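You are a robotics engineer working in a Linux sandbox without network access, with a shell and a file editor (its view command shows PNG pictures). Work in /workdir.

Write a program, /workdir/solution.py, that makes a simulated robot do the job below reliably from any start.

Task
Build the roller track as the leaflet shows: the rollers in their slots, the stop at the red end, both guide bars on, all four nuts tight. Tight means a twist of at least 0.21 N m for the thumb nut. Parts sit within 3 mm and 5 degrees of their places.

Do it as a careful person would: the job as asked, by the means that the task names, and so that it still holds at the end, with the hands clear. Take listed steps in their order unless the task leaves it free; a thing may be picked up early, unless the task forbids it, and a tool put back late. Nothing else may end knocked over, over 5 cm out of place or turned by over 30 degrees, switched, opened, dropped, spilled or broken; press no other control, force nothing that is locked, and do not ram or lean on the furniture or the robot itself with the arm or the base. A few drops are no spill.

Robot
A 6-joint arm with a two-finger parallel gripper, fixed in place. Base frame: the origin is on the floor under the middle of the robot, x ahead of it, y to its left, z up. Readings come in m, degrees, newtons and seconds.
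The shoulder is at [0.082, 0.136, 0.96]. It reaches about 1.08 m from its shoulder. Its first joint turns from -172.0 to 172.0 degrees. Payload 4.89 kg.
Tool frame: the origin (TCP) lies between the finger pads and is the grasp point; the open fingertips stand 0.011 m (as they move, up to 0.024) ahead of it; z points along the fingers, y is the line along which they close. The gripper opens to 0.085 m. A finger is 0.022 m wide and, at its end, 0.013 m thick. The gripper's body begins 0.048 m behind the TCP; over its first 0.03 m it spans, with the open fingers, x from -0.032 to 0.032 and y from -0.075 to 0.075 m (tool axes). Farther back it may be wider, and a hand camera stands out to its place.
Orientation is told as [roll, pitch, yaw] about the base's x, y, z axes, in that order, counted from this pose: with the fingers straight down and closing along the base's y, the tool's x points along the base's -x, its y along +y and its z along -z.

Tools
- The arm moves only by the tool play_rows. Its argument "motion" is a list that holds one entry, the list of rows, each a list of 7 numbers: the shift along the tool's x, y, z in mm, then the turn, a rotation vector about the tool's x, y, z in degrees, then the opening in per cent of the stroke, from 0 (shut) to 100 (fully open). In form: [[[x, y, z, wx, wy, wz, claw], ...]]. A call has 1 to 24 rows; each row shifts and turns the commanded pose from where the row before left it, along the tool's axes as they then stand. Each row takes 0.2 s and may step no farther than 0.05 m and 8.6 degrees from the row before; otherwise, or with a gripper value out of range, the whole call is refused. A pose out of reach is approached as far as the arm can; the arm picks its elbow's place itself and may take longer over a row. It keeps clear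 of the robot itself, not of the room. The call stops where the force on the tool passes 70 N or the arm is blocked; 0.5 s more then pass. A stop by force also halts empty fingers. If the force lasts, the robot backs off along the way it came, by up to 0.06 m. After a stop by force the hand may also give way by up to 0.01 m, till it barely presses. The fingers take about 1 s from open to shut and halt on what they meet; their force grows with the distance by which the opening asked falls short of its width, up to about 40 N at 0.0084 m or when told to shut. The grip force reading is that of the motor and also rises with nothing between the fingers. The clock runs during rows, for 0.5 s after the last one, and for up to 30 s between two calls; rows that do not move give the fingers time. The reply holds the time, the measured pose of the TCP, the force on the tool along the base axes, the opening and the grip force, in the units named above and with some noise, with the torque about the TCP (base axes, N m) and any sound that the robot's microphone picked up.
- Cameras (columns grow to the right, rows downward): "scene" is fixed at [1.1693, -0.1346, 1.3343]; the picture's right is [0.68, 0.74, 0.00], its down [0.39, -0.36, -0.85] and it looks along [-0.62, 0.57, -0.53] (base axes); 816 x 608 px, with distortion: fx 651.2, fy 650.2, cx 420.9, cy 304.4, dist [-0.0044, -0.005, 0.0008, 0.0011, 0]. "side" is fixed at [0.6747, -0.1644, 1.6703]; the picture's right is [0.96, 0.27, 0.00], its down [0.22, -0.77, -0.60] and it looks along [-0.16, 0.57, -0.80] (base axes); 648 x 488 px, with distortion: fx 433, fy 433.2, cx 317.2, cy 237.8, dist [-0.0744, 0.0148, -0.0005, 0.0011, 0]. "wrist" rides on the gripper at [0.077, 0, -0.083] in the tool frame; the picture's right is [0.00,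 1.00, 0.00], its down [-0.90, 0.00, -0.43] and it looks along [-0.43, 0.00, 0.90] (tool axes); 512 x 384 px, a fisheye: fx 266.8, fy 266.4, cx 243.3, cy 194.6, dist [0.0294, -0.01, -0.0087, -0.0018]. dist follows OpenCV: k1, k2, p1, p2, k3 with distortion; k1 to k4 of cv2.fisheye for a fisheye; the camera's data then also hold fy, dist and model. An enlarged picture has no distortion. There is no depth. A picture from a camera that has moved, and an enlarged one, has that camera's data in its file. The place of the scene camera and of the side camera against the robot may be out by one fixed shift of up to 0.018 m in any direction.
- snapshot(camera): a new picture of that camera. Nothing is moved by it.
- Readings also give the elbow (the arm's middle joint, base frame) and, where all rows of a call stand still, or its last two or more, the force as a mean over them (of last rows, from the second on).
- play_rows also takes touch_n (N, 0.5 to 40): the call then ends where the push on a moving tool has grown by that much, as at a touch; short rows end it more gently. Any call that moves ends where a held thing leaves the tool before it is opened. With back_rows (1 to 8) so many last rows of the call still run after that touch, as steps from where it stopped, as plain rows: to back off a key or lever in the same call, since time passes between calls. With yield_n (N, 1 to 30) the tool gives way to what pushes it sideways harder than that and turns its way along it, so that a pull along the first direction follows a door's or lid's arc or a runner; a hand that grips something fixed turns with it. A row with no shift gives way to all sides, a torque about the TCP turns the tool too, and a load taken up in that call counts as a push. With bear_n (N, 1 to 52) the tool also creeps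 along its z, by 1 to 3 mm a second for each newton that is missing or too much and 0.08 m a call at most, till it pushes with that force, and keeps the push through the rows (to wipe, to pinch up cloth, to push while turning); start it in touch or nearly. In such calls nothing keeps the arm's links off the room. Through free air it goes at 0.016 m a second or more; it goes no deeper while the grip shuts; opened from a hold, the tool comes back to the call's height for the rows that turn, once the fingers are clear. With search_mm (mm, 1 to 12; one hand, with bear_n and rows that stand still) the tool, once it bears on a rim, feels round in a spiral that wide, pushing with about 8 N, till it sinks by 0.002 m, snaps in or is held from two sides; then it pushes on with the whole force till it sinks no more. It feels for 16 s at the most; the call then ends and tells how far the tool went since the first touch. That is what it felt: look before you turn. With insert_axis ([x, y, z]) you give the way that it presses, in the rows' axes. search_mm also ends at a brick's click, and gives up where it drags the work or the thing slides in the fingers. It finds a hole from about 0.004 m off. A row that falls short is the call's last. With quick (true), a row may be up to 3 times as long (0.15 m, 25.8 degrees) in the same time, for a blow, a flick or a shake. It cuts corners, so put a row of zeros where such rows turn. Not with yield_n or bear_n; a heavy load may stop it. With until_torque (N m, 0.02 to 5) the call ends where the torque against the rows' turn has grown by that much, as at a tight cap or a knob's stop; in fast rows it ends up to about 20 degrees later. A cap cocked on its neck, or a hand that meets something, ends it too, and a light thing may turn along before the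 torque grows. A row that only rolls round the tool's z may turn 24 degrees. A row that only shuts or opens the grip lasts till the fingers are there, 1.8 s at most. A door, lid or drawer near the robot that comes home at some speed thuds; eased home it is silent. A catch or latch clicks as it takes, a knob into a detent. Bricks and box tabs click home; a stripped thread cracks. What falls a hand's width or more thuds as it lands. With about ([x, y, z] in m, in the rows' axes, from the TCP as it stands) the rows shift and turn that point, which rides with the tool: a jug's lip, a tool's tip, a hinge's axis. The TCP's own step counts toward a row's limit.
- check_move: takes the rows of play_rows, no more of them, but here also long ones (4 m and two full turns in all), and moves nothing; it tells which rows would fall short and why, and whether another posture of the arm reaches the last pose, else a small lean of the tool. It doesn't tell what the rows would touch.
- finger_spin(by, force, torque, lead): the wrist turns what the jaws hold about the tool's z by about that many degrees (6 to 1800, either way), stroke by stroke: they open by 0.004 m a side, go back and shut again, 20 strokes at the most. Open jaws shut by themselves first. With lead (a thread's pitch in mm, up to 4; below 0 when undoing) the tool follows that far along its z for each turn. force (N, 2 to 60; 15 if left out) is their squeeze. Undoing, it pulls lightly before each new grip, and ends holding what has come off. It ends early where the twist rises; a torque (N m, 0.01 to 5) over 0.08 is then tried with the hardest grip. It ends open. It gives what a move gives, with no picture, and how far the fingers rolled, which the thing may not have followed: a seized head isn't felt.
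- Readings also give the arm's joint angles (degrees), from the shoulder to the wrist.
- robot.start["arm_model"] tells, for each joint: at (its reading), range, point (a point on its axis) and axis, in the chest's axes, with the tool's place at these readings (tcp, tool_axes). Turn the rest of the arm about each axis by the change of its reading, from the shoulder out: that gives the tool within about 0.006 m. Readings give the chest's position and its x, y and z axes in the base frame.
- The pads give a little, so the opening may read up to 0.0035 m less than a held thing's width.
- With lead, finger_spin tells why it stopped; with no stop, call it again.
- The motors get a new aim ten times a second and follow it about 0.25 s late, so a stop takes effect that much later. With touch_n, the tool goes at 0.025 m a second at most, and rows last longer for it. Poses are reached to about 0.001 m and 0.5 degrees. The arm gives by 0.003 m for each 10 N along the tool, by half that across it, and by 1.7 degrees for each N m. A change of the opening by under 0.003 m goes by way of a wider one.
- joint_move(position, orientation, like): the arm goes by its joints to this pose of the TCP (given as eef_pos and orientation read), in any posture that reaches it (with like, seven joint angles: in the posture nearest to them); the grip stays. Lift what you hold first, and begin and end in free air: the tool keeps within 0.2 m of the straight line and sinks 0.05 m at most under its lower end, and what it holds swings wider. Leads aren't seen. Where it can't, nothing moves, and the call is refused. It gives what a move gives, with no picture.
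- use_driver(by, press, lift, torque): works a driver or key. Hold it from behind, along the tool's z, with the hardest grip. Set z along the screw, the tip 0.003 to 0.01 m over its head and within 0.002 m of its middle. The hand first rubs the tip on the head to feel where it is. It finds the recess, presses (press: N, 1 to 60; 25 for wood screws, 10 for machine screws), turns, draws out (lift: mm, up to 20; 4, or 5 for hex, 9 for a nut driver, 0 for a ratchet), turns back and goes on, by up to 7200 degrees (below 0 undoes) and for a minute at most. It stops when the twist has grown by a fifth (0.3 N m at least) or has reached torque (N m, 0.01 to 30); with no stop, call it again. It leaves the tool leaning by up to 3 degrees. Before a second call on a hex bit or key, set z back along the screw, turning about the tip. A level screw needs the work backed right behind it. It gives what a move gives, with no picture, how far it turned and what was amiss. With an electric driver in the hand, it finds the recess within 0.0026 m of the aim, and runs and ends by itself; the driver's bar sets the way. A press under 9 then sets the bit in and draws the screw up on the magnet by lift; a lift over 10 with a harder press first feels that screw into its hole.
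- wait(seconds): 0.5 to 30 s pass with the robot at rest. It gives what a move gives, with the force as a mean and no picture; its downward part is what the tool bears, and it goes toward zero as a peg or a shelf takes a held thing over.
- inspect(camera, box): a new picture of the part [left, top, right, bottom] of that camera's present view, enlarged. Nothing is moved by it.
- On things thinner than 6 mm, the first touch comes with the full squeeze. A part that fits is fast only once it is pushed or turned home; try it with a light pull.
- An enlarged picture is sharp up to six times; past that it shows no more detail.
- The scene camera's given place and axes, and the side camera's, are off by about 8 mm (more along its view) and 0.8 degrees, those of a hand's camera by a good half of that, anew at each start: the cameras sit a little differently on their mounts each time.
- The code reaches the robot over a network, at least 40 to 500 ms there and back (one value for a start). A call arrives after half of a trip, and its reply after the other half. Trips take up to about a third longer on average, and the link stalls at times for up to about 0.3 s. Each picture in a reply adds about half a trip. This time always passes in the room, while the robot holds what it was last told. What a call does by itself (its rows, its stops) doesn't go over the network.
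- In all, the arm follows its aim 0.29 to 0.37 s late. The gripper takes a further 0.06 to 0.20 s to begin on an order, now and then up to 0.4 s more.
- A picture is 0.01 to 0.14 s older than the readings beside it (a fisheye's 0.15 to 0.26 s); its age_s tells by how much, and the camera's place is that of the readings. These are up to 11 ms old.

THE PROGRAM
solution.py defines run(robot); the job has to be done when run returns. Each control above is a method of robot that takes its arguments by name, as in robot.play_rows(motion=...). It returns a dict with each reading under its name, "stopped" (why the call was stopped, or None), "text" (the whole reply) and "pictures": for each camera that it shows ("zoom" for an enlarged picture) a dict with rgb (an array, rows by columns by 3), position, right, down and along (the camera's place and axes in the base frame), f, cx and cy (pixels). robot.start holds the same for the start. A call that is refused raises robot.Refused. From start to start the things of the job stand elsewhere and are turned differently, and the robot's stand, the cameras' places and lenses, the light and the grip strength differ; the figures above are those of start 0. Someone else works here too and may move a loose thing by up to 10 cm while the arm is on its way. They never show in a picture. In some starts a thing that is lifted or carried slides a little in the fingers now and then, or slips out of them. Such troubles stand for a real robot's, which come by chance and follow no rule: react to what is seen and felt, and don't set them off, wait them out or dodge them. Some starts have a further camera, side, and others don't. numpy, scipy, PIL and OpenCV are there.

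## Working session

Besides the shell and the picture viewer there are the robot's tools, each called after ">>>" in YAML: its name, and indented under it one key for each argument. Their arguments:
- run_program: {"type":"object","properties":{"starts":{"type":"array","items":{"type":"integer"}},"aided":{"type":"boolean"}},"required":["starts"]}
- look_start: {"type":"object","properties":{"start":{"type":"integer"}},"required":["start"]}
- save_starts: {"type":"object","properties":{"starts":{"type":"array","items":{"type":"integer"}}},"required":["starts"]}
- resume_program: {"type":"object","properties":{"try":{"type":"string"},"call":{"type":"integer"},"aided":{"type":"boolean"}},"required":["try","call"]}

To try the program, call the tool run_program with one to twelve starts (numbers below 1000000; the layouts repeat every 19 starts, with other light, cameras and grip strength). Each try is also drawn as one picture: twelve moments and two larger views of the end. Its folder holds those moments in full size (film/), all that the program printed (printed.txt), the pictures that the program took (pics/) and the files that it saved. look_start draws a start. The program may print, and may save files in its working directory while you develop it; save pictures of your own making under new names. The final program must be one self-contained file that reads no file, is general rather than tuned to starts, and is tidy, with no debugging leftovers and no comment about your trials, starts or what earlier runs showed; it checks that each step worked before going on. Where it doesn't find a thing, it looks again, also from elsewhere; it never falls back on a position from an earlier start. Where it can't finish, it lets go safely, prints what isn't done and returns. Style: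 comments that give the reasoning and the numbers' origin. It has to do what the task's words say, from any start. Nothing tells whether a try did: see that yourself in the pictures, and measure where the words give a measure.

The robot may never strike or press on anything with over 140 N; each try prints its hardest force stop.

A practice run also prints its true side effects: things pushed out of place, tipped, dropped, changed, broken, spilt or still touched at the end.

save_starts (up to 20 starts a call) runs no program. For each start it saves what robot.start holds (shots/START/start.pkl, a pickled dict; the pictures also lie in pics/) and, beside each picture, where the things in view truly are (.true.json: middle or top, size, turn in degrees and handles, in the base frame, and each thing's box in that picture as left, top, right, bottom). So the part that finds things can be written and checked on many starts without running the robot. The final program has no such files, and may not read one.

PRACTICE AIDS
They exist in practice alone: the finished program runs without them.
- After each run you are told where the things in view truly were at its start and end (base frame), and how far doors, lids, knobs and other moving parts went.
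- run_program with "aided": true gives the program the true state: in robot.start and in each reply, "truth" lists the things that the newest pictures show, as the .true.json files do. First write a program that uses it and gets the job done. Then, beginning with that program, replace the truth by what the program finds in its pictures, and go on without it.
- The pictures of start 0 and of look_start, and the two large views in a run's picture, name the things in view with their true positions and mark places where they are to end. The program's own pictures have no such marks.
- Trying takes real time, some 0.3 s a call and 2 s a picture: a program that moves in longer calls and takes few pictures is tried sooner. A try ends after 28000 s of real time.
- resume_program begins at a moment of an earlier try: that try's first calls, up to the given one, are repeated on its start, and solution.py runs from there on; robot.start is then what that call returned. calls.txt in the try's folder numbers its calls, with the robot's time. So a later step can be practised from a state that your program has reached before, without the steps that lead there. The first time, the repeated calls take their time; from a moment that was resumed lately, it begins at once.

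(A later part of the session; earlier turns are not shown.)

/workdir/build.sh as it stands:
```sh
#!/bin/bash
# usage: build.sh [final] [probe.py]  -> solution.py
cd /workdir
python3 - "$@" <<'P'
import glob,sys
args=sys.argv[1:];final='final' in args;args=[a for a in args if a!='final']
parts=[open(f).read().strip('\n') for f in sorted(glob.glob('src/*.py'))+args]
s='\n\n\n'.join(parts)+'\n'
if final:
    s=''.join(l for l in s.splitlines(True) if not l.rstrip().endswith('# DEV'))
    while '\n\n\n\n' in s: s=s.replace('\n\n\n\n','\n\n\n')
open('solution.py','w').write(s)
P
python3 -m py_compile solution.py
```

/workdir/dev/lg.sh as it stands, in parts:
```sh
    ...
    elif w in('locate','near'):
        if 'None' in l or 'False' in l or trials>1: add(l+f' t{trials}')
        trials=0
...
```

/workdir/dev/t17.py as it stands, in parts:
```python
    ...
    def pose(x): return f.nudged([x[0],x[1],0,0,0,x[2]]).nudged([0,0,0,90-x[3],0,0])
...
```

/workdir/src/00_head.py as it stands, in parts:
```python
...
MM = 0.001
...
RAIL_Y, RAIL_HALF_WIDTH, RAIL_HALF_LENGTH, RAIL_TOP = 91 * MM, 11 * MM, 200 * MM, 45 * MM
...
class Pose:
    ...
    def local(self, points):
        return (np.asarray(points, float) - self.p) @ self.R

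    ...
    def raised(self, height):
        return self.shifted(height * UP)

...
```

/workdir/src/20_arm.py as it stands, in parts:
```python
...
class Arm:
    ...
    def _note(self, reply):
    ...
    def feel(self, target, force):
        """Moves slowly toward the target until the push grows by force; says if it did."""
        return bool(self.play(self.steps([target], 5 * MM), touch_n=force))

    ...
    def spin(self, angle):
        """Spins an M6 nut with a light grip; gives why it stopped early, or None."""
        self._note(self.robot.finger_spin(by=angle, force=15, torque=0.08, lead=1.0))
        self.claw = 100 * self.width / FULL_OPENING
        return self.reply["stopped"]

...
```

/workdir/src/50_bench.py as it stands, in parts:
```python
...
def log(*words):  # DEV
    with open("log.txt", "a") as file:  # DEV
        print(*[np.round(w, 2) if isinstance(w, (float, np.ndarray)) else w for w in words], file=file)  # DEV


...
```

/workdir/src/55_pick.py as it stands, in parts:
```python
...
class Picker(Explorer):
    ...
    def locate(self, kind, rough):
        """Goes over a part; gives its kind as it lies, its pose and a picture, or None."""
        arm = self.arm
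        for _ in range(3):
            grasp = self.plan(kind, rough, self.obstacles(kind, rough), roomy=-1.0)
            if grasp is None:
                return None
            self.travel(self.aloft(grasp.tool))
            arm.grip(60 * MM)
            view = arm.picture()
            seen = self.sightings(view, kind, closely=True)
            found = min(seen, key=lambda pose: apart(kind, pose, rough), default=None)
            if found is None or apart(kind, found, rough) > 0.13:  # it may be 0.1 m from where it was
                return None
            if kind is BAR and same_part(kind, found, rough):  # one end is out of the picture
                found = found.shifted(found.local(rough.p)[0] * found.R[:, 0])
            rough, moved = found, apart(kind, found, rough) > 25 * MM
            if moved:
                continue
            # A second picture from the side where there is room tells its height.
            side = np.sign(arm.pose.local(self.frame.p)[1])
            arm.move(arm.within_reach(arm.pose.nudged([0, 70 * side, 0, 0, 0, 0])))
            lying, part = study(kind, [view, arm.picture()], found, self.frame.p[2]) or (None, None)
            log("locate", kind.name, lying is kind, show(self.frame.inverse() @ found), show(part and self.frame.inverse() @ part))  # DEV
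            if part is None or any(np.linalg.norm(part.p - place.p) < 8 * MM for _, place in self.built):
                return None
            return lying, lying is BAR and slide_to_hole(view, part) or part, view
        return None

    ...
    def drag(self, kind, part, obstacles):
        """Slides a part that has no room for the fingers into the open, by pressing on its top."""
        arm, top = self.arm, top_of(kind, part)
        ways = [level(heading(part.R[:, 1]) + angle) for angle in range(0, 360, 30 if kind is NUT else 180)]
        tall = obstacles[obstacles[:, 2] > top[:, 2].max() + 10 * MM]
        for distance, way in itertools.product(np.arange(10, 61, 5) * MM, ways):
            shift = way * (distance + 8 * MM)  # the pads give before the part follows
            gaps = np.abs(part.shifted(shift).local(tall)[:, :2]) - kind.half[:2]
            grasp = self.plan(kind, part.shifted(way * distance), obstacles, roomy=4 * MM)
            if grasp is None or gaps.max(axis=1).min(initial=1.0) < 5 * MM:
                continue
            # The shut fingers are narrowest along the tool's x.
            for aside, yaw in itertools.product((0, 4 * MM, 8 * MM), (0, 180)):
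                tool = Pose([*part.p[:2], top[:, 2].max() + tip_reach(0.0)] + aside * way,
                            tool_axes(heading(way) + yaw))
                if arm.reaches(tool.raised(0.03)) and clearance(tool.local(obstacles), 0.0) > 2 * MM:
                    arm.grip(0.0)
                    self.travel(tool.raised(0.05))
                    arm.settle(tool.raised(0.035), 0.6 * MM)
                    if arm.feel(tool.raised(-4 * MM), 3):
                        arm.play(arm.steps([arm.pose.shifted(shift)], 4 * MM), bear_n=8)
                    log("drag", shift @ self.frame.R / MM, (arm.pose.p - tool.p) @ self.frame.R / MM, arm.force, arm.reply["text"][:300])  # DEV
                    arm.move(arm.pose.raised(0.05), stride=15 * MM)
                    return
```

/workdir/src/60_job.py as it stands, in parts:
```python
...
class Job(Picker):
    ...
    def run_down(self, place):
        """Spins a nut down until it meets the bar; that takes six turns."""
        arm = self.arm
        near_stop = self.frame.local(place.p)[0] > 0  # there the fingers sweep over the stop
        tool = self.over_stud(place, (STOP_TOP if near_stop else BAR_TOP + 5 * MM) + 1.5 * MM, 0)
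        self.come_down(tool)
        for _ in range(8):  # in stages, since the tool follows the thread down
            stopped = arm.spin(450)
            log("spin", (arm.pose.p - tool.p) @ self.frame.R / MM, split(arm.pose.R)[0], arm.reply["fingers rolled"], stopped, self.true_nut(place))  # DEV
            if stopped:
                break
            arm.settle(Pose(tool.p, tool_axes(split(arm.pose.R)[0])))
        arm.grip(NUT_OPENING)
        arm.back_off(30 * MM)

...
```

>>> run_program:
  starts: [0,12,13,14,16,17]
  aided: true

```text
start 0: the program ran to its end; ended at 2221 s after 758 calls; force stops 0; side effects: none; picture: runs/026_start0/film.png
truly, at the start (base frame, m): track roller middle [0.156, 0.828, 0.756], turned -33.0 degrees; track roller middle [0.198, 0.745, 0.766], turned -58.0 degrees; track roller middle [0.227, 0.697, 0.766], turned -58.0 degrees; track roller middle [0.257, 0.649, 0.766], turned -58.0 degrees; track roller middle [0.62, 0.251, 0.766], turned -44.0 degrees; track roller middle [0.661, 0.213, 0.766], turned -44.0 degrees; track roller middle [0.701, 0.174, 0.766], turned -44.0 degrees; track roller middle [0.851, 0.16, 0.752], turned -45.0 degrees; end stop middle [0.392, 0.952, 0.761], turned -160.0 degrees; guide bar middle [0.56, 0.616, 0.748], turned -46.0 degrees; guide bar middle [0.576, 0.534, 0.748], turned -46.0 degrees; thumb nut middle [0.789, 0.366, 0.749], turned -119.0 degrees; thumb nut middle [0.805, 0.295, 0.749], turned -49.0 degrees; thumb nut middle [0.785, 0.46, 0.749], turned 136.0 degrees; thumb nut middle [0.94, 0.514, 0.749], turned -5.0 degrees; roller holder middle [0.681, 0.193, 0.755], turned -44.0 degrees
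truly, at the end (base frame, m): track roller middle [0.329, 0.57, 0.776], turned -45.0 degrees; track roller middle [0.36, 0.537, 0.776], turned -45.0 degrees; track roller middle [0.392, 0.506, 0.776], turned -45.0 degrees; track roller middle [0.424, 0.474, 0.776], turned -45.0 degrees; track roller middle [0.455, 0.442, 0.776], turned -45.0 degrees; track roller middle [0.487, 0.41, 0.776], turned -45.0 degrees; track roller middle [0.519, 0.378, 0.776], turned -45.0 degrees; track roller middle [0.551, 0.347, 0.776], turned -45.0 degrees; end stop middle [0.584, 0.314, 0.793], turned 135.0 degrees; guide bar middle [0.392, 0.378, 0.793], turned -45.0 degrees; guide bar middle [0.52, 0.507, 0.793], turned -45.0 degrees; thumb nut middle [0.632, 0.395, 0.81], turned -159.0 degrees; thumb nut middle [0.503, 0.266, 0.81], turned -170.0 degrees; thumb nut middle [0.409, 0.618, 0.81], turned 96.0 degrees; thumb nut middle [0.28, 0.489, 0.81], turned -59.0 degrees; roller holder middle [0.681, 0.193, 0.755], turned -44.0 degrees

start 12: the program ran to its end; ended at 2012 s after 759 calls; force stops 0; side effects: none; picture: runs/026_start12/film.png
truly, at the start (base frame, m): track roller middle [0.21, 0.781, 0.766], turned -60.0 degrees; track roller middle [0.238, 0.732, 0.766], turned -60.0 degrees; track roller middle [0.267, 0.684, 0.766], turned -60.0 degrees; track roller middle [0.295, 0.636, 0.766], turned -60.0 degrees; track roller middle [0.695, 0.251, 0.766], turned -45.0 degrees; track roller middle [0.735, 0.212, 0.766], turned -45.0 degrees; track roller middle [0.774, 0.172, 0.766], turned -45.0 degrees; track roller middle [0.814, 0.132, 0.766], turned -45.0 degrees; end stop middle [0.45, 0.882, 0.761], turned -85.0 degrees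; guide bar middle [0.67, 0.585, 0.748], turned -45.0 degrees; guide bar middle [0.629, 0.548, 0.748], turned -48.0 degrees; thumb nut middle [0.831, 0.401, 0.749], turned -142.0 degrees; thumb nut middle [0.887, 0.285, 0.749], turned -135.0 degrees; thumb nut middle [0.849, 0.338, 0.749], turned -14.0 degrees; thumb nut middle [0.94, 0.522, 0.749], turned -141.0 degrees; roller holder middle [0.755, 0.192, 0.755], turned -45.0 degrees
truly, at the end (base frame, m): track roller middle [0.398, 0.569, 0.776], turned -45.0 degrees; track roller middle [0.43, 0.537, 0.776], turned -45.0 degrees; track roller middle [0.462, 0.505, 0.776], turned -45.0 degrees; track roller middle [0.494, 0.474, 0.776], turned -45.0 degrees; track roller middle [0.526, 0.442, 0.776], turned -45.0 degrees; track roller middle [0.558, 0.41, 0.776], turned -45.0 degrees; track roller middle [0.59, 0.378, 0.776], turned -45.0 degrees; track roller middle [0.622, 0.346, 0.776], turned -45.0 degrees; end stop middle [0.653, 0.314, 0.793], turned -45.0 degrees; guide bar middle [0.462, 0.378, 0.793], turned -45.0 degrees; guide bar middle [0.591, 0.507, 0.793], turned -45.0 degrees; thumb nut middle [0.703, 0.395, 0.81], turned 179.0 degrees; thumb nut middle [0.351, 0.489, 0.81], turned -175.0 degrees; thumb nut middle [0.574, 0.266, 0.81], turned -127.0 degrees; thumb nut middle [0.48, 0.618, 0.81], turned 177.0 degrees; roller holder middle [0.755, 0.192, 0.755], turned -45.0 degrees

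start 13: the program ran to its end; ended at 1973 s after 720 calls; force stops 0; side effects: none; picture: runs/026_start13/film.png
truly, at the start (base frame, m): track roller middle [0.179, 0.799, 0.752], turned 110.0 degrees; track roller middle [0.239, 0.694, 0.766], turned -44.0 degrees; track roller middle [0.279, 0.655, 0.766], turned -44.0 degrees; track roller middle [0.319, 0.616, 0.766], turned -44.0 degrees; track roller middle [0.695, 0.285, 0.766], turned -44.0 degrees; track roller middle [0.736, 0.247, 0.766], turned -44.0 degrees; track roller middle [0.776, 0.208, 0.766], turned -44.0 degrees; track roller middle [0.817, 0.169, 0.766], turned -44.0 degrees; end stop middle [0.339, 0.937, 0.761], turned 76.0 degrees; guide bar middle [0.581, 0.734, 0.748], turned 129.0 degrees; guide bar middle [0.539, 0.666, 0.748], turned -49.0 degrees; thumb nut middle [0.747, 0.426, 0.749], turned -144.0 degrees; thumb nut middle [0.849, 0.332, 0.749], turned -117.0 degrees; thumb nut middle [0.808, 0.499, 0.749], turned -176.0 degrees; thumb nut middle [0.813, 0.418, 0.749], turned 53.0 degrees; roller holder middle [0.756, 0.227, 0.755], turned -44.0 degrees
truly, at the end (base frame, m): track roller middle [0.364, 0.605, 0.776], turned 135.0 degrees; track roller middle [0.396, 0.573, 0.776], turned -45.0 degrees; track roller middle [0.428, 0.541, 0.776], turned -45.0 degrees; track roller middle [0.46, 0.51, 0.776], turned -45.0 degrees; track roller middle [0.491, 0.477, 0.776], turned -45.0 degrees; track roller middle [0.523, 0.446, 0.776], turned -45.0 degrees; track roller middle [0.555, 0.414, 0.776], turned -45.0 degrees; track roller middle [0.587, 0.382, 0.776], turned -45.0 degrees; end stop middle [0.619, 0.35, 0.793], turned 135.0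 degrees; guide bar middle [0.427, 0.413, 0.793], turned 135.0 degrees; guide bar middle [0.556, 0.542, 0.793], turned -45.0 degrees; thumb nut middle [0.667, 0.43, 0.81], turned 131.0 degrees; thumb nut middle [0.316, 0.524, 0.81], turned -150.0 degrees; thumb nut middle [0.444, 0.653, 0.81], turned 152.0 degrees; thumb nut middle [0.538, 0.302, 0.81], turned -60.0 degrees; roller holder middle [0.756, 0.227, 0.755], turned -44.0 degrees

start 14: the program ran to its end; ended at 1975 s after 782 calls; force stops 0; side effects: none; picture: runs/026_start14/film.png
truly, at the start (base frame, m): track roller middle [0.117, 0.664, 0.755], turned 99.0 degrees; track roller middle [0.218, 0.609, 0.766], turned -50.0 degrees; track roller middle [0.254, 0.566, 0.766], turned -50.0 degrees; track roller middle [0.29, 0.523, 0.766], turned -50.0 degrees; track roller middle [0.646, 0.189, 0.766], turned -54.0 degrees; track roller middle [0.679, 0.144, 0.766], turned -54.0 degrees; track roller middle [0.712, 0.099, 0.766], turned -54.0 degrees; track roller middle [0.828, 0.064, 0.752], turned -62.0 degrees; end stop middle [0.359, 0.867, 0.761], turned -171.0 degrees; guide bar middle [0.575, 0.553, 0.748], turned -48.0 degrees; guide bar middle [0.513, 0.52, 0.748], turned -48.0 degrees; thumb nut middle [0.747, 0.368, 0.749], turned -77.0 degrees; thumb nut middle [0.739, 0.299, 0.749], turned -162.0 degrees; thumb nut middle [0.831, 0.402, 0.749], turned 81.0 degrees; thumb nut middle [0.913, 0.336, 0.749], turned 51.0 degrees; leaflet middle [0.669, 0.716, 0.873], turned -55.0 degrees
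truly, at the end (base frame, m): track roller middle [0.329, 0.498, 0.776], turned -45.0 degrees; track roller middle [0.361, 0.467, 0.776], turned -45.0 degrees; track roller middle [0.392, 0.434, 0.776], turned -45.0 degrees; track roller middle [0.425, 0.403, 0.776], turned -45.0 degrees; track roller middle [0.455, 0.371, 0.776], turned -45.0 degrees; track roller middle [0.487, 0.34, 0.776], turned -45.0 degrees; track roller middle [0.519, 0.308, 0.776], turned -45.0 degrees; track roller middle [0.551, 0.275, 0.776], turned -45.0 degrees; end stop middle [0.584, 0.245, 0.793], turned 135.0 degrees; guide bar middle [0.392, 0.306, 0.793], turned -45.0 degrees; guide bar middle [0.52, 0.437, 0.793], turned -45.0 degrees; thumb nut middle [0.503, 0.196, 0.81], turned 112.0 degrees; thumb nut middle [0.632, 0.324, 0.81], turned 160.0 degrees; thumb nut middle [0.409, 0.547, 0.81], turned 48.0 degrees; thumb nut middle [0.28, 0.418, 0.81], turned 8.0 degrees; roller holder middle [0.699, 0.118, 0.755], turned -54.0 degrees

start 16: the program ran to its end; ended at 2467 s after 948 calls; force stops 0; side effects: none; picture: runs/026_start16/film.png
truly, at the start (base frame, m): track roller middle [0.088, 0.668, 0.752], turned 142.0 degrees; track roller middle [0.167, 0.592, 0.766], turned -43.0 degrees; track roller middle [0.207, 0.554, 0.766], turned -43.0 degrees; track roller middle [0.248, 0.515, 0.766], turned -43.0 degrees; track roller middle [0.575, 0.148, 0.766], turned -43.0 degrees; track roller middle [0.616, 0.109, 0.766], turned -43.0 degrees; track roller middle [0.657, 0.071, 0.766], turned -43.0 degrees; track roller middle [0.697, 0.032, 0.766], turned -43.0 degrees; end stop middle [0.338, 0.749, 0.761], turned 107.0 degrees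; guide bar middle [0.541, 0.486, 0.748], turned -44.0 degrees; guide bar middle [0.507, 0.412, 0.748], turned -45.0 degrees; thumb nut middle [0.701, 0.289, 0.749], turned -127.0 degrees; thumb nut middle [0.794, 0.177, 0.749], turned -24.0 degrees; thumb nut middle [0.777, 0.242, 0.749], turned 102.0 degrees; thumb nut middle [0.783, 0.359, 0.749], turned 162.0 degrees; roller holder middle [0.187, 0.573, 0.755], turned -43.0 degrees
truly, at the end (base frame, m): track roller middle [0.293, 0.462, 0.776], turned 135.0 degrees; track roller middle [0.324, 0.431, 0.776], turned -45.0 degrees; track roller middle [0.356, 0.399, 0.776], turned -45.0 degrees; track roller middle [0.389, 0.367, 0.776], turned -45.0 degrees; track roller middle [0.421, 0.335, 0.776], turned -45.0 degrees; track roller middle [0.452, 0.303, 0.776], turned -45.0 degrees; track roller middle [0.484, 0.271, 0.776], turned -45.0 degrees; track roller middle [0.515, 0.24, 0.776], turned -45.0 degrees; end stop middle [0.548, 0.208, 0.793], turned 135.0 degrees; guide bar middle [0.357, 0.271, 0.793], turned -45.0 degrees; guide bar middle [0.486, 0.4, 0.793], turned -45.0 degrees; thumb nut middle [0.596, 0.289, 0.81], turned -169.0 degrees; thumb nut middle [0.245, 0.383, 0.81], turned -64.0 degrees; thumb nut middle [0.468, 0.16, 0.81], turned -15.0 degrees; thumb nut middle [0.374, 0.512, 0.81], turned 123.0 degrees; roller holder middle [0.636, 0.09, 0.755], turned -43.0 degrees

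start 17: the program ran to its end; ended at 2000 s after 766 calls; force stops 0; side effects: none; picture: runs/026_start17/film.png
truly, at the start (base frame, m): track roller middle [0.021, 0.757, 0.752], turned -46.0 degrees; track roller middle [0.09, 0.667, 0.766], turned -45.0 degrees; track roller middle [0.129, 0.627, 0.766], turned -45.0 degrees; track roller middle [0.188, 0.552, 0.752], turned 130.0 degrees; track roller middle [0.508, 0.204, 0.766], turned -38.0 degrees; track roller middle [0.552, 0.17, 0.766], turned -38.0 degrees; track roller middle [0.596, 0.135, 0.766], turned -38.0 degrees; track roller middle [0.711, 0.14, 0.752], turned 139.0 degrees; end stop middle [0.23, 0.826, 0.761], turned 83.0 degrees; guide bar middle [0.554, 0.579, 0.748], turned -44.0 degrees; guide bar middle [0.445, 0.565, 0.748], turned -39.0 degrees; thumb nut middle [0.691, 0.353, 0.749], turned 112.0 degrees; thumb nut middle [0.704, 0.296, 0.749], turned 128.0 degrees; thumb nut middle [0.78, 0.475, 0.749], turned -35.0 degrees; thumb nut middle [0.825, 0.378, 0.749], turned 176.0 degrees; roller holder middle [0.11, 0.647, 0.755], turned -45.0 degrees
truly, at the end (base frame, m): track roller middle [0.222, 0.534, 0.776], turned -45.0 degrees; track roller middle [0.254, 0.503, 0.776], turned -45.0 degrees; track roller middle [0.285, 0.47, 0.776], turned -45.0 degrees; track roller middle [0.317, 0.438, 0.776], turned 135.0 degrees; track roller middle [0.349, 0.407, 0.776], turned -45.0 degrees; track roller middle [0.381, 0.374, 0.776], turned -45.0 degrees; track roller middle [0.413, 0.343, 0.776], turned -45.0 degrees; track roller middle [0.445, 0.311, 0.776], turned 135.0 degrees; end stop middle [0.478, 0.279, 0.793], turned 135.0 degrees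; guide bar middle [0.286, 0.343, 0.793], turned -45.0 degrees; guide bar middle [0.414, 0.472, 0.793], turned -45.0 degrees; thumb nut middle [0.526, 0.36, 0.81], turned 62.0 degrees; thumb nut middle [0.397, 0.231, 0.81], turned 19.0 degrees; thumb nut middle [0.303, 0.582, 0.81], turned -71.0 degrees; thumb nut middle [0.174, 0.454, 0.81], turned 82.0 degrees; roller holder middle [0.577, 0.153, 0.755], turned -39.0 degrees
```

```bash
cd /workdir; cp solution.py dev/sol_026.py; sed -i "s/if 'None' in l or 'False' in l or trials>1: add/if 'None' in l or 'False' in l or (trials>1 and w=='locate' and 0): add/" dev/lg.sh; dev/lg.sh runs/026_*
```

```text
== runs/026_start0 built 15 top/turns/past 79.2/46/40 79.1/47+0/45 79.2/31/40 79.2/35/40 grip 39.6
agree 0.63 | #1 survey [8 1 2 4]  | #8 empty 7.4 | #11 seat [0.98 0.5 24.06] | #11 in hand [-67.3 -0.3 25.9] [-180.0 -4.2 -179.8] 19.9 was [-67.5 0.0 22.3 180.0 -0.2] | #13 seat [0.5 0.39 6.0] | #13 search [1.07 0.39 0.3] | #15 seat [0.54 0.35 5.7] | #15 search [0.9 -0.71 -0.3]
== runs/026_start12 built 15 top/turns/past 79.0/48+47+47+47+38/38 79.1/43/38 78.9/41/41 79.0/32/40 grip 42.7
agree 0.63 | #1 survey [8 1 2 4] 
== runs/026_start13 built 15 top/turns/past 78.9/32/40 79.1/36/39 78.9/28/32 79.0/30/32 grip 39.4
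agree 0.61 | #1 survey [8 1 2 4]  | #12 seat [-0.02 0.07 6.1] | #12 search [-0.58 -0.63 -0.1] | #14 seat [-0.35 0.68 5.6] | #14 search [0.0 0.04 -0.1]
== runs/026_start14 built 15 top/turns/past 78.9/31/37 78.7/46/97 78.8/30/34 79.0/31/43 grip 33.1
agree 0.60 | #1 survey [8 1 2 4]  | #4 near None grasp [0.0 0.0 15.8] [180.0 0.0 180.0] 37.0 t0 | #8 take [-0.25 0.26 -24.48] | #10 seat [-0.39 0.93 28.37] | #11 seat [0.04 -0.06 10.3] | #11 in hand [-110.9 -0.8 26.5] [-179.9 -3.0 -179.7] 20.3 was [-111.8 0.0 22.2 180.0 -0.2] | #11 seat [0.25 -0.37 8.23] | #11 in hand [-110.8 -0.5 27.4] [-179.9 -3.2 -179.9] 20.0 was [-111.8 0.0 22.2 180.0 -0.2] | #11 seat [0.14 0.41 29.93] | #11 in hand [-110.9 -0.3 27.6] [-180.0 -3.1 -180.0] 20.0 was [-111.8 0.0 22.2 180.0 -0.2] | #12 seat [-0.43 0.13 6.3] | #12 search [-0.36 -0.51 -0.9] | #15 seat [0.69 0.35 6.3] | #15 search [-0.72 0.63 -0.5]
== runs/026_start16 built 15 top/turns/past 79.0/47+0/43 78.9/48+48+48+47+47+47+2/41 79.1/35/40 79.0/42/37 grip 33.0
agree 0.74 | #1 survey [8 1 2 4]  | #9 seat [-0.51 0.6 11.62] | #11 drag [-0.26 48. 0. ] [-0.86 0.99 -3.81] [-0.5 | #11 locate guide bar False [7.1 112.1 8.0] [0.0 0.0 0.5] [9.8 114.0 13.7] [1.9 0.2 0.3] t6 | #11 drag [-0.29 53. 0. ] [ 2.05 0.76 -4.79] [ 0.1 | #11 locate guide bar False [9.9 110.3 8.0] [0.0 0.0 1.6] None t6 | #11 survey [0 0 1 4]  | #11 drag [-0.23 48. 0. ] [-0.18 0.75 -4.14] [ 0.2 | #11 drag [-0.26 48. 0. ] [-0.25 47.37 0. ] [-1.8
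== runs/026_start17 built 15 top/turns/past 79.0/37/36 79.0/47+3/31 79.1/47+0/36 79.0/47+23/94 grip 23.8
agree 0.74 | #1 survey [8 2 2 6]  | #1 take [0.11 -0.23 -3.22] | #8 take [-0.04 -0.61 -24.63] | #9 seat [0.3 -0.13 3.33] | #12 seat [0.61 -0.01 6.0] | #12 search [1.39 0.35 -1.2] | #13 locate thumb nut False [-77.4 -177.9 9.0] [0.0 0.0 45.0] None t8 | #13 search [1.17 0.59 -2.1] | #14 locate thumb nut False [-367.4 -235.1 9.0] [0.0 0.0 45.0] None t8 | #15 seat [0.5 0.43 5.8] | #15 search [1.42 0.65 0.0]
```

```bash
cd /workdir && sed -n '/BUILT end stop/,/BUILT thumb/p' runs/026_start14/log.txt | grep -v "trial\|shows roller\|^ring" | cut -c1-150 | head -34; echo; sed -n '/BUILT guide bar/,/BUILT guide bar/p' runs/026_start16/log.txt | grep "trial\|locate\|^drag" | cut -c1-130; echo; grep "^spin\|^turn" runs/026_start16/log.txt | sed -n 6,24p | cut -c1-190;  grep "^turn" runs/026_start17/log.txt | cut -c1-100; grep lifted runs/026_start17/log.txt | awk '{printf "%s ",$9}'
```

```text
BUILT end stop 535.4
shows end stop 3138 1.0
locate guide bar True [-44.4 213.1 8.0] [0.0 0.0 176.5] [-43.0 212.9 8.0] [0.0 0.0 176.6]
near [-44.8 212.7 7.9] [-0.0 0.1 176.5] grasp [-67.5 0.0 18.4] [180.0 0.0 180.0] 32.0
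take: miss [-0.54  0.24  0.21] [ 0.1 -0.5  0.5] None
lifted [-66.8 -0.0 18.8] [-180.0 -0.3 -180.0] 19.9 32.7 [ 0.09 -0.15 -1.22]
in hand [-67.6 -0.1 18.3] [-180.0 -0.1 180.0] 19.9
seat [-0.39  0.93 28.37] [-1.2  0.2 -1.2] [-0.08 -0.04  0.03] touched
in hand [-67.5 -0.0 18.1] [-180.0 -0.0 179.9] 19.9
seat [-0.14 -0.55  0.45] [0.8 0.3 0.1] [ 0.06  0.08 -0.01] touched
shows guide bar 11569 0.99
BUILT guide bar 607.5
locate guide bar True [-65.2 144.8 8.0] [0.0 0.0 -2.8] [-65.8 145.6 8.0] [0.0 0.0 -2.7]
near [-64.9 145.8 8.0] [-0.0 0.1 -2.8] grasp [-112.5 2.8 21.6] [-172.0 0.0 -180.0] 26.0
take: miss [-0.33 -0.43  0.1 ] [0.1 0.2 0.5] None
lifted [-111.8 0.0 22.2] [180.0 -0.2 180.0] 20.3 32.7 [ 0.27  0.14 -0.54]
in hand [-111.0 -0.5 24.7] [-179.9 -2.2 -179.9] 20.3
seat [ 0.04 -0.06 10.3 ] [-0.9  0.1 -0.8] [ 0.02  0.09 -0.23] touched
in hand [-110.9 -0.8 26.5] [-179.9 -3.0 -179.7] 20.3
seat [ 0.25 -0.37  8.23] [-2.4  2.8 -0.4] [ 0.17  0.12 -0.01] touched
in hand [-110.8 -0.5 27.4] [-179.9 -3.2 -179.9] 20.0
seat [ 0.14  0.41 29.93] [ 0.   0.2 -0.5] [-0.02  0.02  0.03] touched
in hand [-110.9 -0.3 27.6] [-180.0 -3.1 -180.0] 20.0
seat [ 0.2  -0.33  0.86] [-0.8 -1.   0.1] [-0.2  -0.15 -0.02] touched
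shows guide bar 7718 1.0
BUILT guide bar 709.5
locate thumb nut True [250.3 148.4 9.0] [0.0 0.0 45.0] [250.3 148.4 9.0] [0.0 0.0 45.0]
near [250.8 149.1 9.0] [0.0 0.0 45.0] grasp [0.0 0.0 18.4] [180.0 0.0 135.0] 40.0
take: miss [0.69 0.04 0.14] [ 0.6 -0.1 -0.3] None
lifted [-0.6 0.0 18.3] [180.0 0.1 134.9] 28.2 32.7 [-0.42 -0.2   0.15]
in hand [-0.5 -0.1 18.3] [180.0 0.1 134.9] 28.2
seat [-0.43  0.13  6.3 ] [ 0.4 -0.1 -0.6] [0.02 0.02 0.  ] touched
search [-0.36 -0.51 -0.9 ] [-0.42 -0.4   4.81] stopped in row 3: it sank and bears again, or is held from two sides; the commanded pose is now the mea
shows nut [-0.1 0.3 0.0] [0.0 0.0 0.0]

  trial True 0.0 0 0.52
  trial False 0.0 0 0.72
  trial True 0.02 0 0.61
  trial False 0.02 0 0.71
  trial True 0.04 0 inf
  trial False 0.04 0 inf
locate guide bar True [8.8 111.9 8.0] [0.0 0.0 -179.3] [6.3 113.8 10.6] [2.1 0.3 -179.7]
drag [-0.26 48.    0.  ] [-0.86  0.99 -3.81] [-0.5  0.1  0.6] time_s: 690.6
  trial True 0.0 0 0.79
  trial False 0.0 0 0.77
  trial True 0.02 0 inf
  trial False 0.02 0 0.78
  trial True 0.04 0 inf
  trial False 0.04 0 inf
locate guide bar False [7.1 112.1 8.0] [0.0 0.0 0.5] [9.8 114.0 13.7] [1.9 0.2 0.3]
drag [-0.29 53.    0.  ] [ 2.05  0.76 -4.79] [ 0.1 -0.6  0.5] time_s: 724.6
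  trial True 0.0 0 inf
  trial False 0.0 0 inf
  trial True 0.02 0 inf
  trial False 0.02 0 inf
  trial True 0.04 0 inf
  trial False 0.04 0 inf
locate guide bar False [9.9 110.3 8.0] [0.0 0.0 1.6] None
  trial True 0.0 0 0.51
  trial False 0.0 0 0.96
  trial True 0.02 0 0.59
  trial False 0.02 0 0.93
  trial True 0.04 0 inf
  trial False 0.04 0 inf
locate guide bar True [8.2 111.2 8.0] [0.0 0.0 -179.2] [6.3 113.7 10.6] [1.6 0.7 -179.7]
drag [-0.23 48.    0.  ] [-0.18  0.75 -4.14] [ 0.2 -0.6 -0.1] time_s: 799.7
  trial True 0.0 0 0.46
  trial False 0.0 0 1.0
  trial True 0.02 0 0.47
  trial False 0.02 0 0.99
  trial True 0.04 0 inf
  trial False 0.04 0 inf
locate guide bar True [7.2 111.6 8.0] [0.0 0.0 -179.3] [5.0 113.3 8.0] [0.0 0.0 -179.7]
drag [-0.26 48.    0.  ] [-0.25 47.37  0.  ] [-1.8 -1.6  5.3] time_s: 838.0
  trial True 0.0 0 0.28
locate guide bar True [4.7 161.9 8.0] [0.0 0.0 -179.3] [8.1 162.1 8.0] [0.0 0.0 -179.2]

turn 0.45 False 47.34 32.8 [(0.81, -152.0)]
turn 0.4 True 0.74 32.8 [(0.81, -162.0)]
spin [-0.17  0.24 -1.08] -45.2 450.0 None [(0.815, -62.0)]
spin [-0.31 -0.04 -0.98] -135.1 450.0 None [(0.813, -151.0)]
spin [-0.53  0.45 -1.48] -45.0 450.0 None [(0.812, 119.0)]
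spin [-0.46  0.24 -1.68] 80.7 374.0 the twist at the wrist rose to the torque asked for [(0.811, 65.0)]
turn 0.45 False 48.04 33.3 [(0.811, 18.0)]
turn 0.4 False 48.34 32.4 [(0.811, -42.0)]
turn 0.35 False 48.14 33.4 [(0.811, -102.0)]
turn 0.32 False 47.84 32.5 [(0.81, -162.0)]
spin [-0.6   0.24 -0.38] -57.5 132.0 the twist at the wrist rose to the torque asked for [(0.81, 21.0)]
turn 0.45 False 47.34 32.7 [(0.81, -4.0)]
turn 0.4 False 47.64 33.3 [(0.81, -14.0)]
turn 0.35 True 2.54 33.1 [(0.81, -15.0)]
spin [-0.26  0.21  0.22] -44.7 450.0 None [(0.815, 74.0)]
spin [-0.47  0.28 -1.88] 45.7 450.0 None [(0.813, -16.0)]
spin [-0.26  0.35 -0.68] -44.5 450.0 None [(0.812, -106.0)]
spin [-0.4   0.35 -2.18] 46.1 450.0 None [(0.811, 165.0)]
spin [-0.4   0.49 -0.38] 42.1 348.0 the twist at the wrist rose to the torque asked for [(0.81, 160.0)]
turn 0.45 True 37.61 24.0 [(0.81, 68.0)]
turn 0.45 False 47.31 24.0 [(0.81, 26.0)]
turn 0.4 True 3.11 22.9 [(0.81, 19.0)]
turn 0.45 False 47.81 23.5 [(0.81, -65.0)]
turn 0.4 True 0.81 23.2 [(0.81, -71.0)]
turn 0.45 False 47.21 23.5 [(0.81, 89.0)]
turn 0.4 True 23.61 23.8 [(0.81, 83.0)]
23.5 23.6 23.9 23.4 23.6 23.6 23.5 23.6 23.5 24.1 23.9 23.6 23.8 23.3 23.7 
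```

```bash
cd /workdir && python3 - <<'E'
import glob,re
for d in sorted(glob.glob('runs/02[56]_*')):
    out=[]
    for l in open(d+'/log.txt'):
        if l.startswith('START'): out.append([]);tot=0
        if l.startswith('spin'):
            v=[float(x) for x in re.findall(r'-?\d+\.?\d*',l)]
            tot+=v[4]
            if 'None' not in l: out[-1].append('%d z%.1f'%(tot,v[2]))
    print(d[5:],out)
E
sed -n '/^START/,/^nut top/p' runs/026_start14/log.txt | sed -n 9,18p | cut -c1-150
```

```text
025_start11 [['2195 z-0.7'], ['2103 z-0.6'], ['2140 z-0.1'], ['2152 z-1.1']]
025_start2 [['2152 z0.3'], ['2129 z-1.2'], ['2151 z-1.2'], ['2142 z-1.3']]
026_start0 [['2151 z-0.7'], ['2138 z0.0'], ['2150 z-0.6'], ['2150 z-0.3']]
026_start12 [['429 z-1.3', '1912 z1.1'], ['2106 z1.4'], ['2152 z-0.6'], ['2152 z0.0']]
026_start13 [['2152 z-0.9'], ['2107 z-0.4'], ['2152 z-0.1'], ['2152 z0.5']]
026_start14 [['2107 z0.1'], ['2209 z-1.4'], ['2152 z-0.5'], ['2153 z0.7']]
026_start16 [['2161 z0.6'], ['1724 z-1.7', '1856 z-0.4'], ['2148 z-0.4'], ['2148 z0.6']]
026_start17 [['2151 z0.5'], ['2102 z-0.7'], ['2165 z0.4'], ['2192 z-0.1']]
START [(0.816, -151.0)]
spin [-0.45 -0.31 -1.77] -44.5 450.0 None [(0.815, 120.0)]
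spin [-0.66 -0.24 -1.47] -134.7 450.0 None [(0.814, 30.0)]
spin [ 0.19 -0.1  -1.67] -44.6 450.0 None [(0.812, -60.0)]
spin [-0.66 -0.38 -0.27] -134.3 450.0 None [(0.811, -150.0)]
spin [-0.59  0.26 -1.37] 48.3 409.0 the twist at the wrist rose to the torque asked for [(0.81, 153.0)]
turn 0.45 True 46.14 32.3 [(0.81, 120.0)]
nut top 78.71 [(0.81, 112.0)]
START [(0.816, 82.0)]
spin [-0.25 -0.2  -0.77] -44.5 450.0 None [(0.815, -8.0)]
```

```bash
cd /workdir && cat > dev/sub.py <<'E'
def sub(p,a,b):
    p='/workdir/src/'+p
    s=open(p).read();assert s.count(a)==1,(p,a,s.count(a));open(p,'w').write(s.replace(a,b))
def between(p,a,b,new):
    p='/workdir/src/'+p
    s=open(p).read();assert s.count(a)==1,(p,a,s.count(a));i=s.index(a);j=s.index(b,i) if b else len(s);open(p,'w').write(s[:i]+new+s[j:])
E
python3 - <<'E'
import sys;sys.path.insert(0,'dev')
from sub import *
sub('20_arm.py','''        """Spins an M6 nut with a light grip; gives why it stopped early, or None."""
        self._note(self.robot.finger_spin(by=angle, force=15, torque=0.08, lead=1.0))''','''        """Spins a nut with a light grip; gives why it stopped early, or None.

        The fingers let go after each quarter turn, so they need hardly follow the thread down.
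        """
        self._note(self.robot.finger_spin(by=angle, force=15, torque=0.08, lead=0.2))''')
sub('60_job.py',"# in stages, since the tool follows the thread down","# in stages, since the tool drifts")
sub('60_job.py',"+ 1.5 * MM, 0)\n        self.come_down","+ 1.7 * MM, 0)\n        self.come_down")
sub('55_pick.py','''            # A second picture from the side where there is room tells its height.
            side = np.sign(arm.pose.local(self.frame.p)[1])
''','''            # A second picture tells its height. There is most room over the frame, but from there
            # the rails hide what lies close beside them.
            beside = np.abs(self.frame.local(found.p)[:2]) - [RAIL_HALF_LENGTH, RAIL_Y + RAIL_HALF_WIDTH]
            side = np.sign(arm.pose.local(self.frame.p)[1]) * (-1 if 0 < beside.max() < 45 * MM else 1)
''')
sub('55_pick.py',"arm.feel(tool.raised(-4 * MM), 3)","arm.feel(tool.raised(-9 * MM), 3)")
E
./build.sh; cat dev/p_resume.py; grep -n "" runs/026_start13/calls.txt | sed -n '1,3p'; grep BUILT runs/026_start13/log.txt | tr '\n' ' '
```

```text
def resumed(robot, run, count, claw=100.0):
    import pickle
    s = pickle.load(open(f"/workdir/runs/{run}/state.pkl", "rb"))
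    first = pickle.load(open(f"/workdir/shots/{int(run.split('start')[1]) % 19}/start.pkl", "rb"))
    class Wrapped:
        start = first
        def __getattr__(self, name): return getattr(robot, name)
    job = Job(Wrapped())
    arm = job.arm
    arm._note(robot.start); arm.claw = claw
    job.frame, arm.mount, arm.tint, arm.lens = Pose(*s[:2]), Pose(*s[2:4]), s[4], Pose(*s[5:7])
    arm.rim = View(robot.snapshot(camera="wrist")["pictures"]["wrist"])
    job.bench_end = -0.54
    places = [(ROLLER, job.place(x, 0, 0.036, 90)) for x in SLOT_X[:-1]] + [(STOP, job.place(0.18, 0, 0.053, 90))]
    places += [(BAR, job.place(0, y, 0.053, 0)) for y in (-RAIL_Y, RAIL_Y)]
    places += [(NUT, job.place(x, y, 0.076, 0)) for x, y in itertools.product((STUD_X, -STUD_X), (RAIL_Y, -RAIL_Y))]
    job.built = places[:count]
    job.places = places
    pickle.dump(s, open("state.pkl", "wb"))
    return job


def true_near(job, name, point, radius=0.05):
    reply = job.robot.snapshot(camera="wrist")
    return [(np.round(job.frame.local(t["centre"]) / MM).tolist(), t["yaw"], t["tilt"]) for t in reply.get("truth", [])
            if t["name"] == name and np.linalg.norm(np.array(t["centre"]) - point) < radius]
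1:1 3.6 s play_rows
2:2 4.0 s snapshot
3:3 8.0 s play_rows
BUILT roller 136.8 BUILT roller 194.1 BUILT roller 239.3 BUILT roller 290.0 BUILT roller 343.1 BUILT roller 388.8 BUILT roller 439.3 BUILT roller 486.1 BUILT end stop 545.8 BUILT guide bar 611.4 BUILT guide bar 663.7 BUILT thumb nut 996.2 BUILT thumb nut 1315.9 BUILT thumb nut 1640.3 BUILT thumb nut 1960.4 
```

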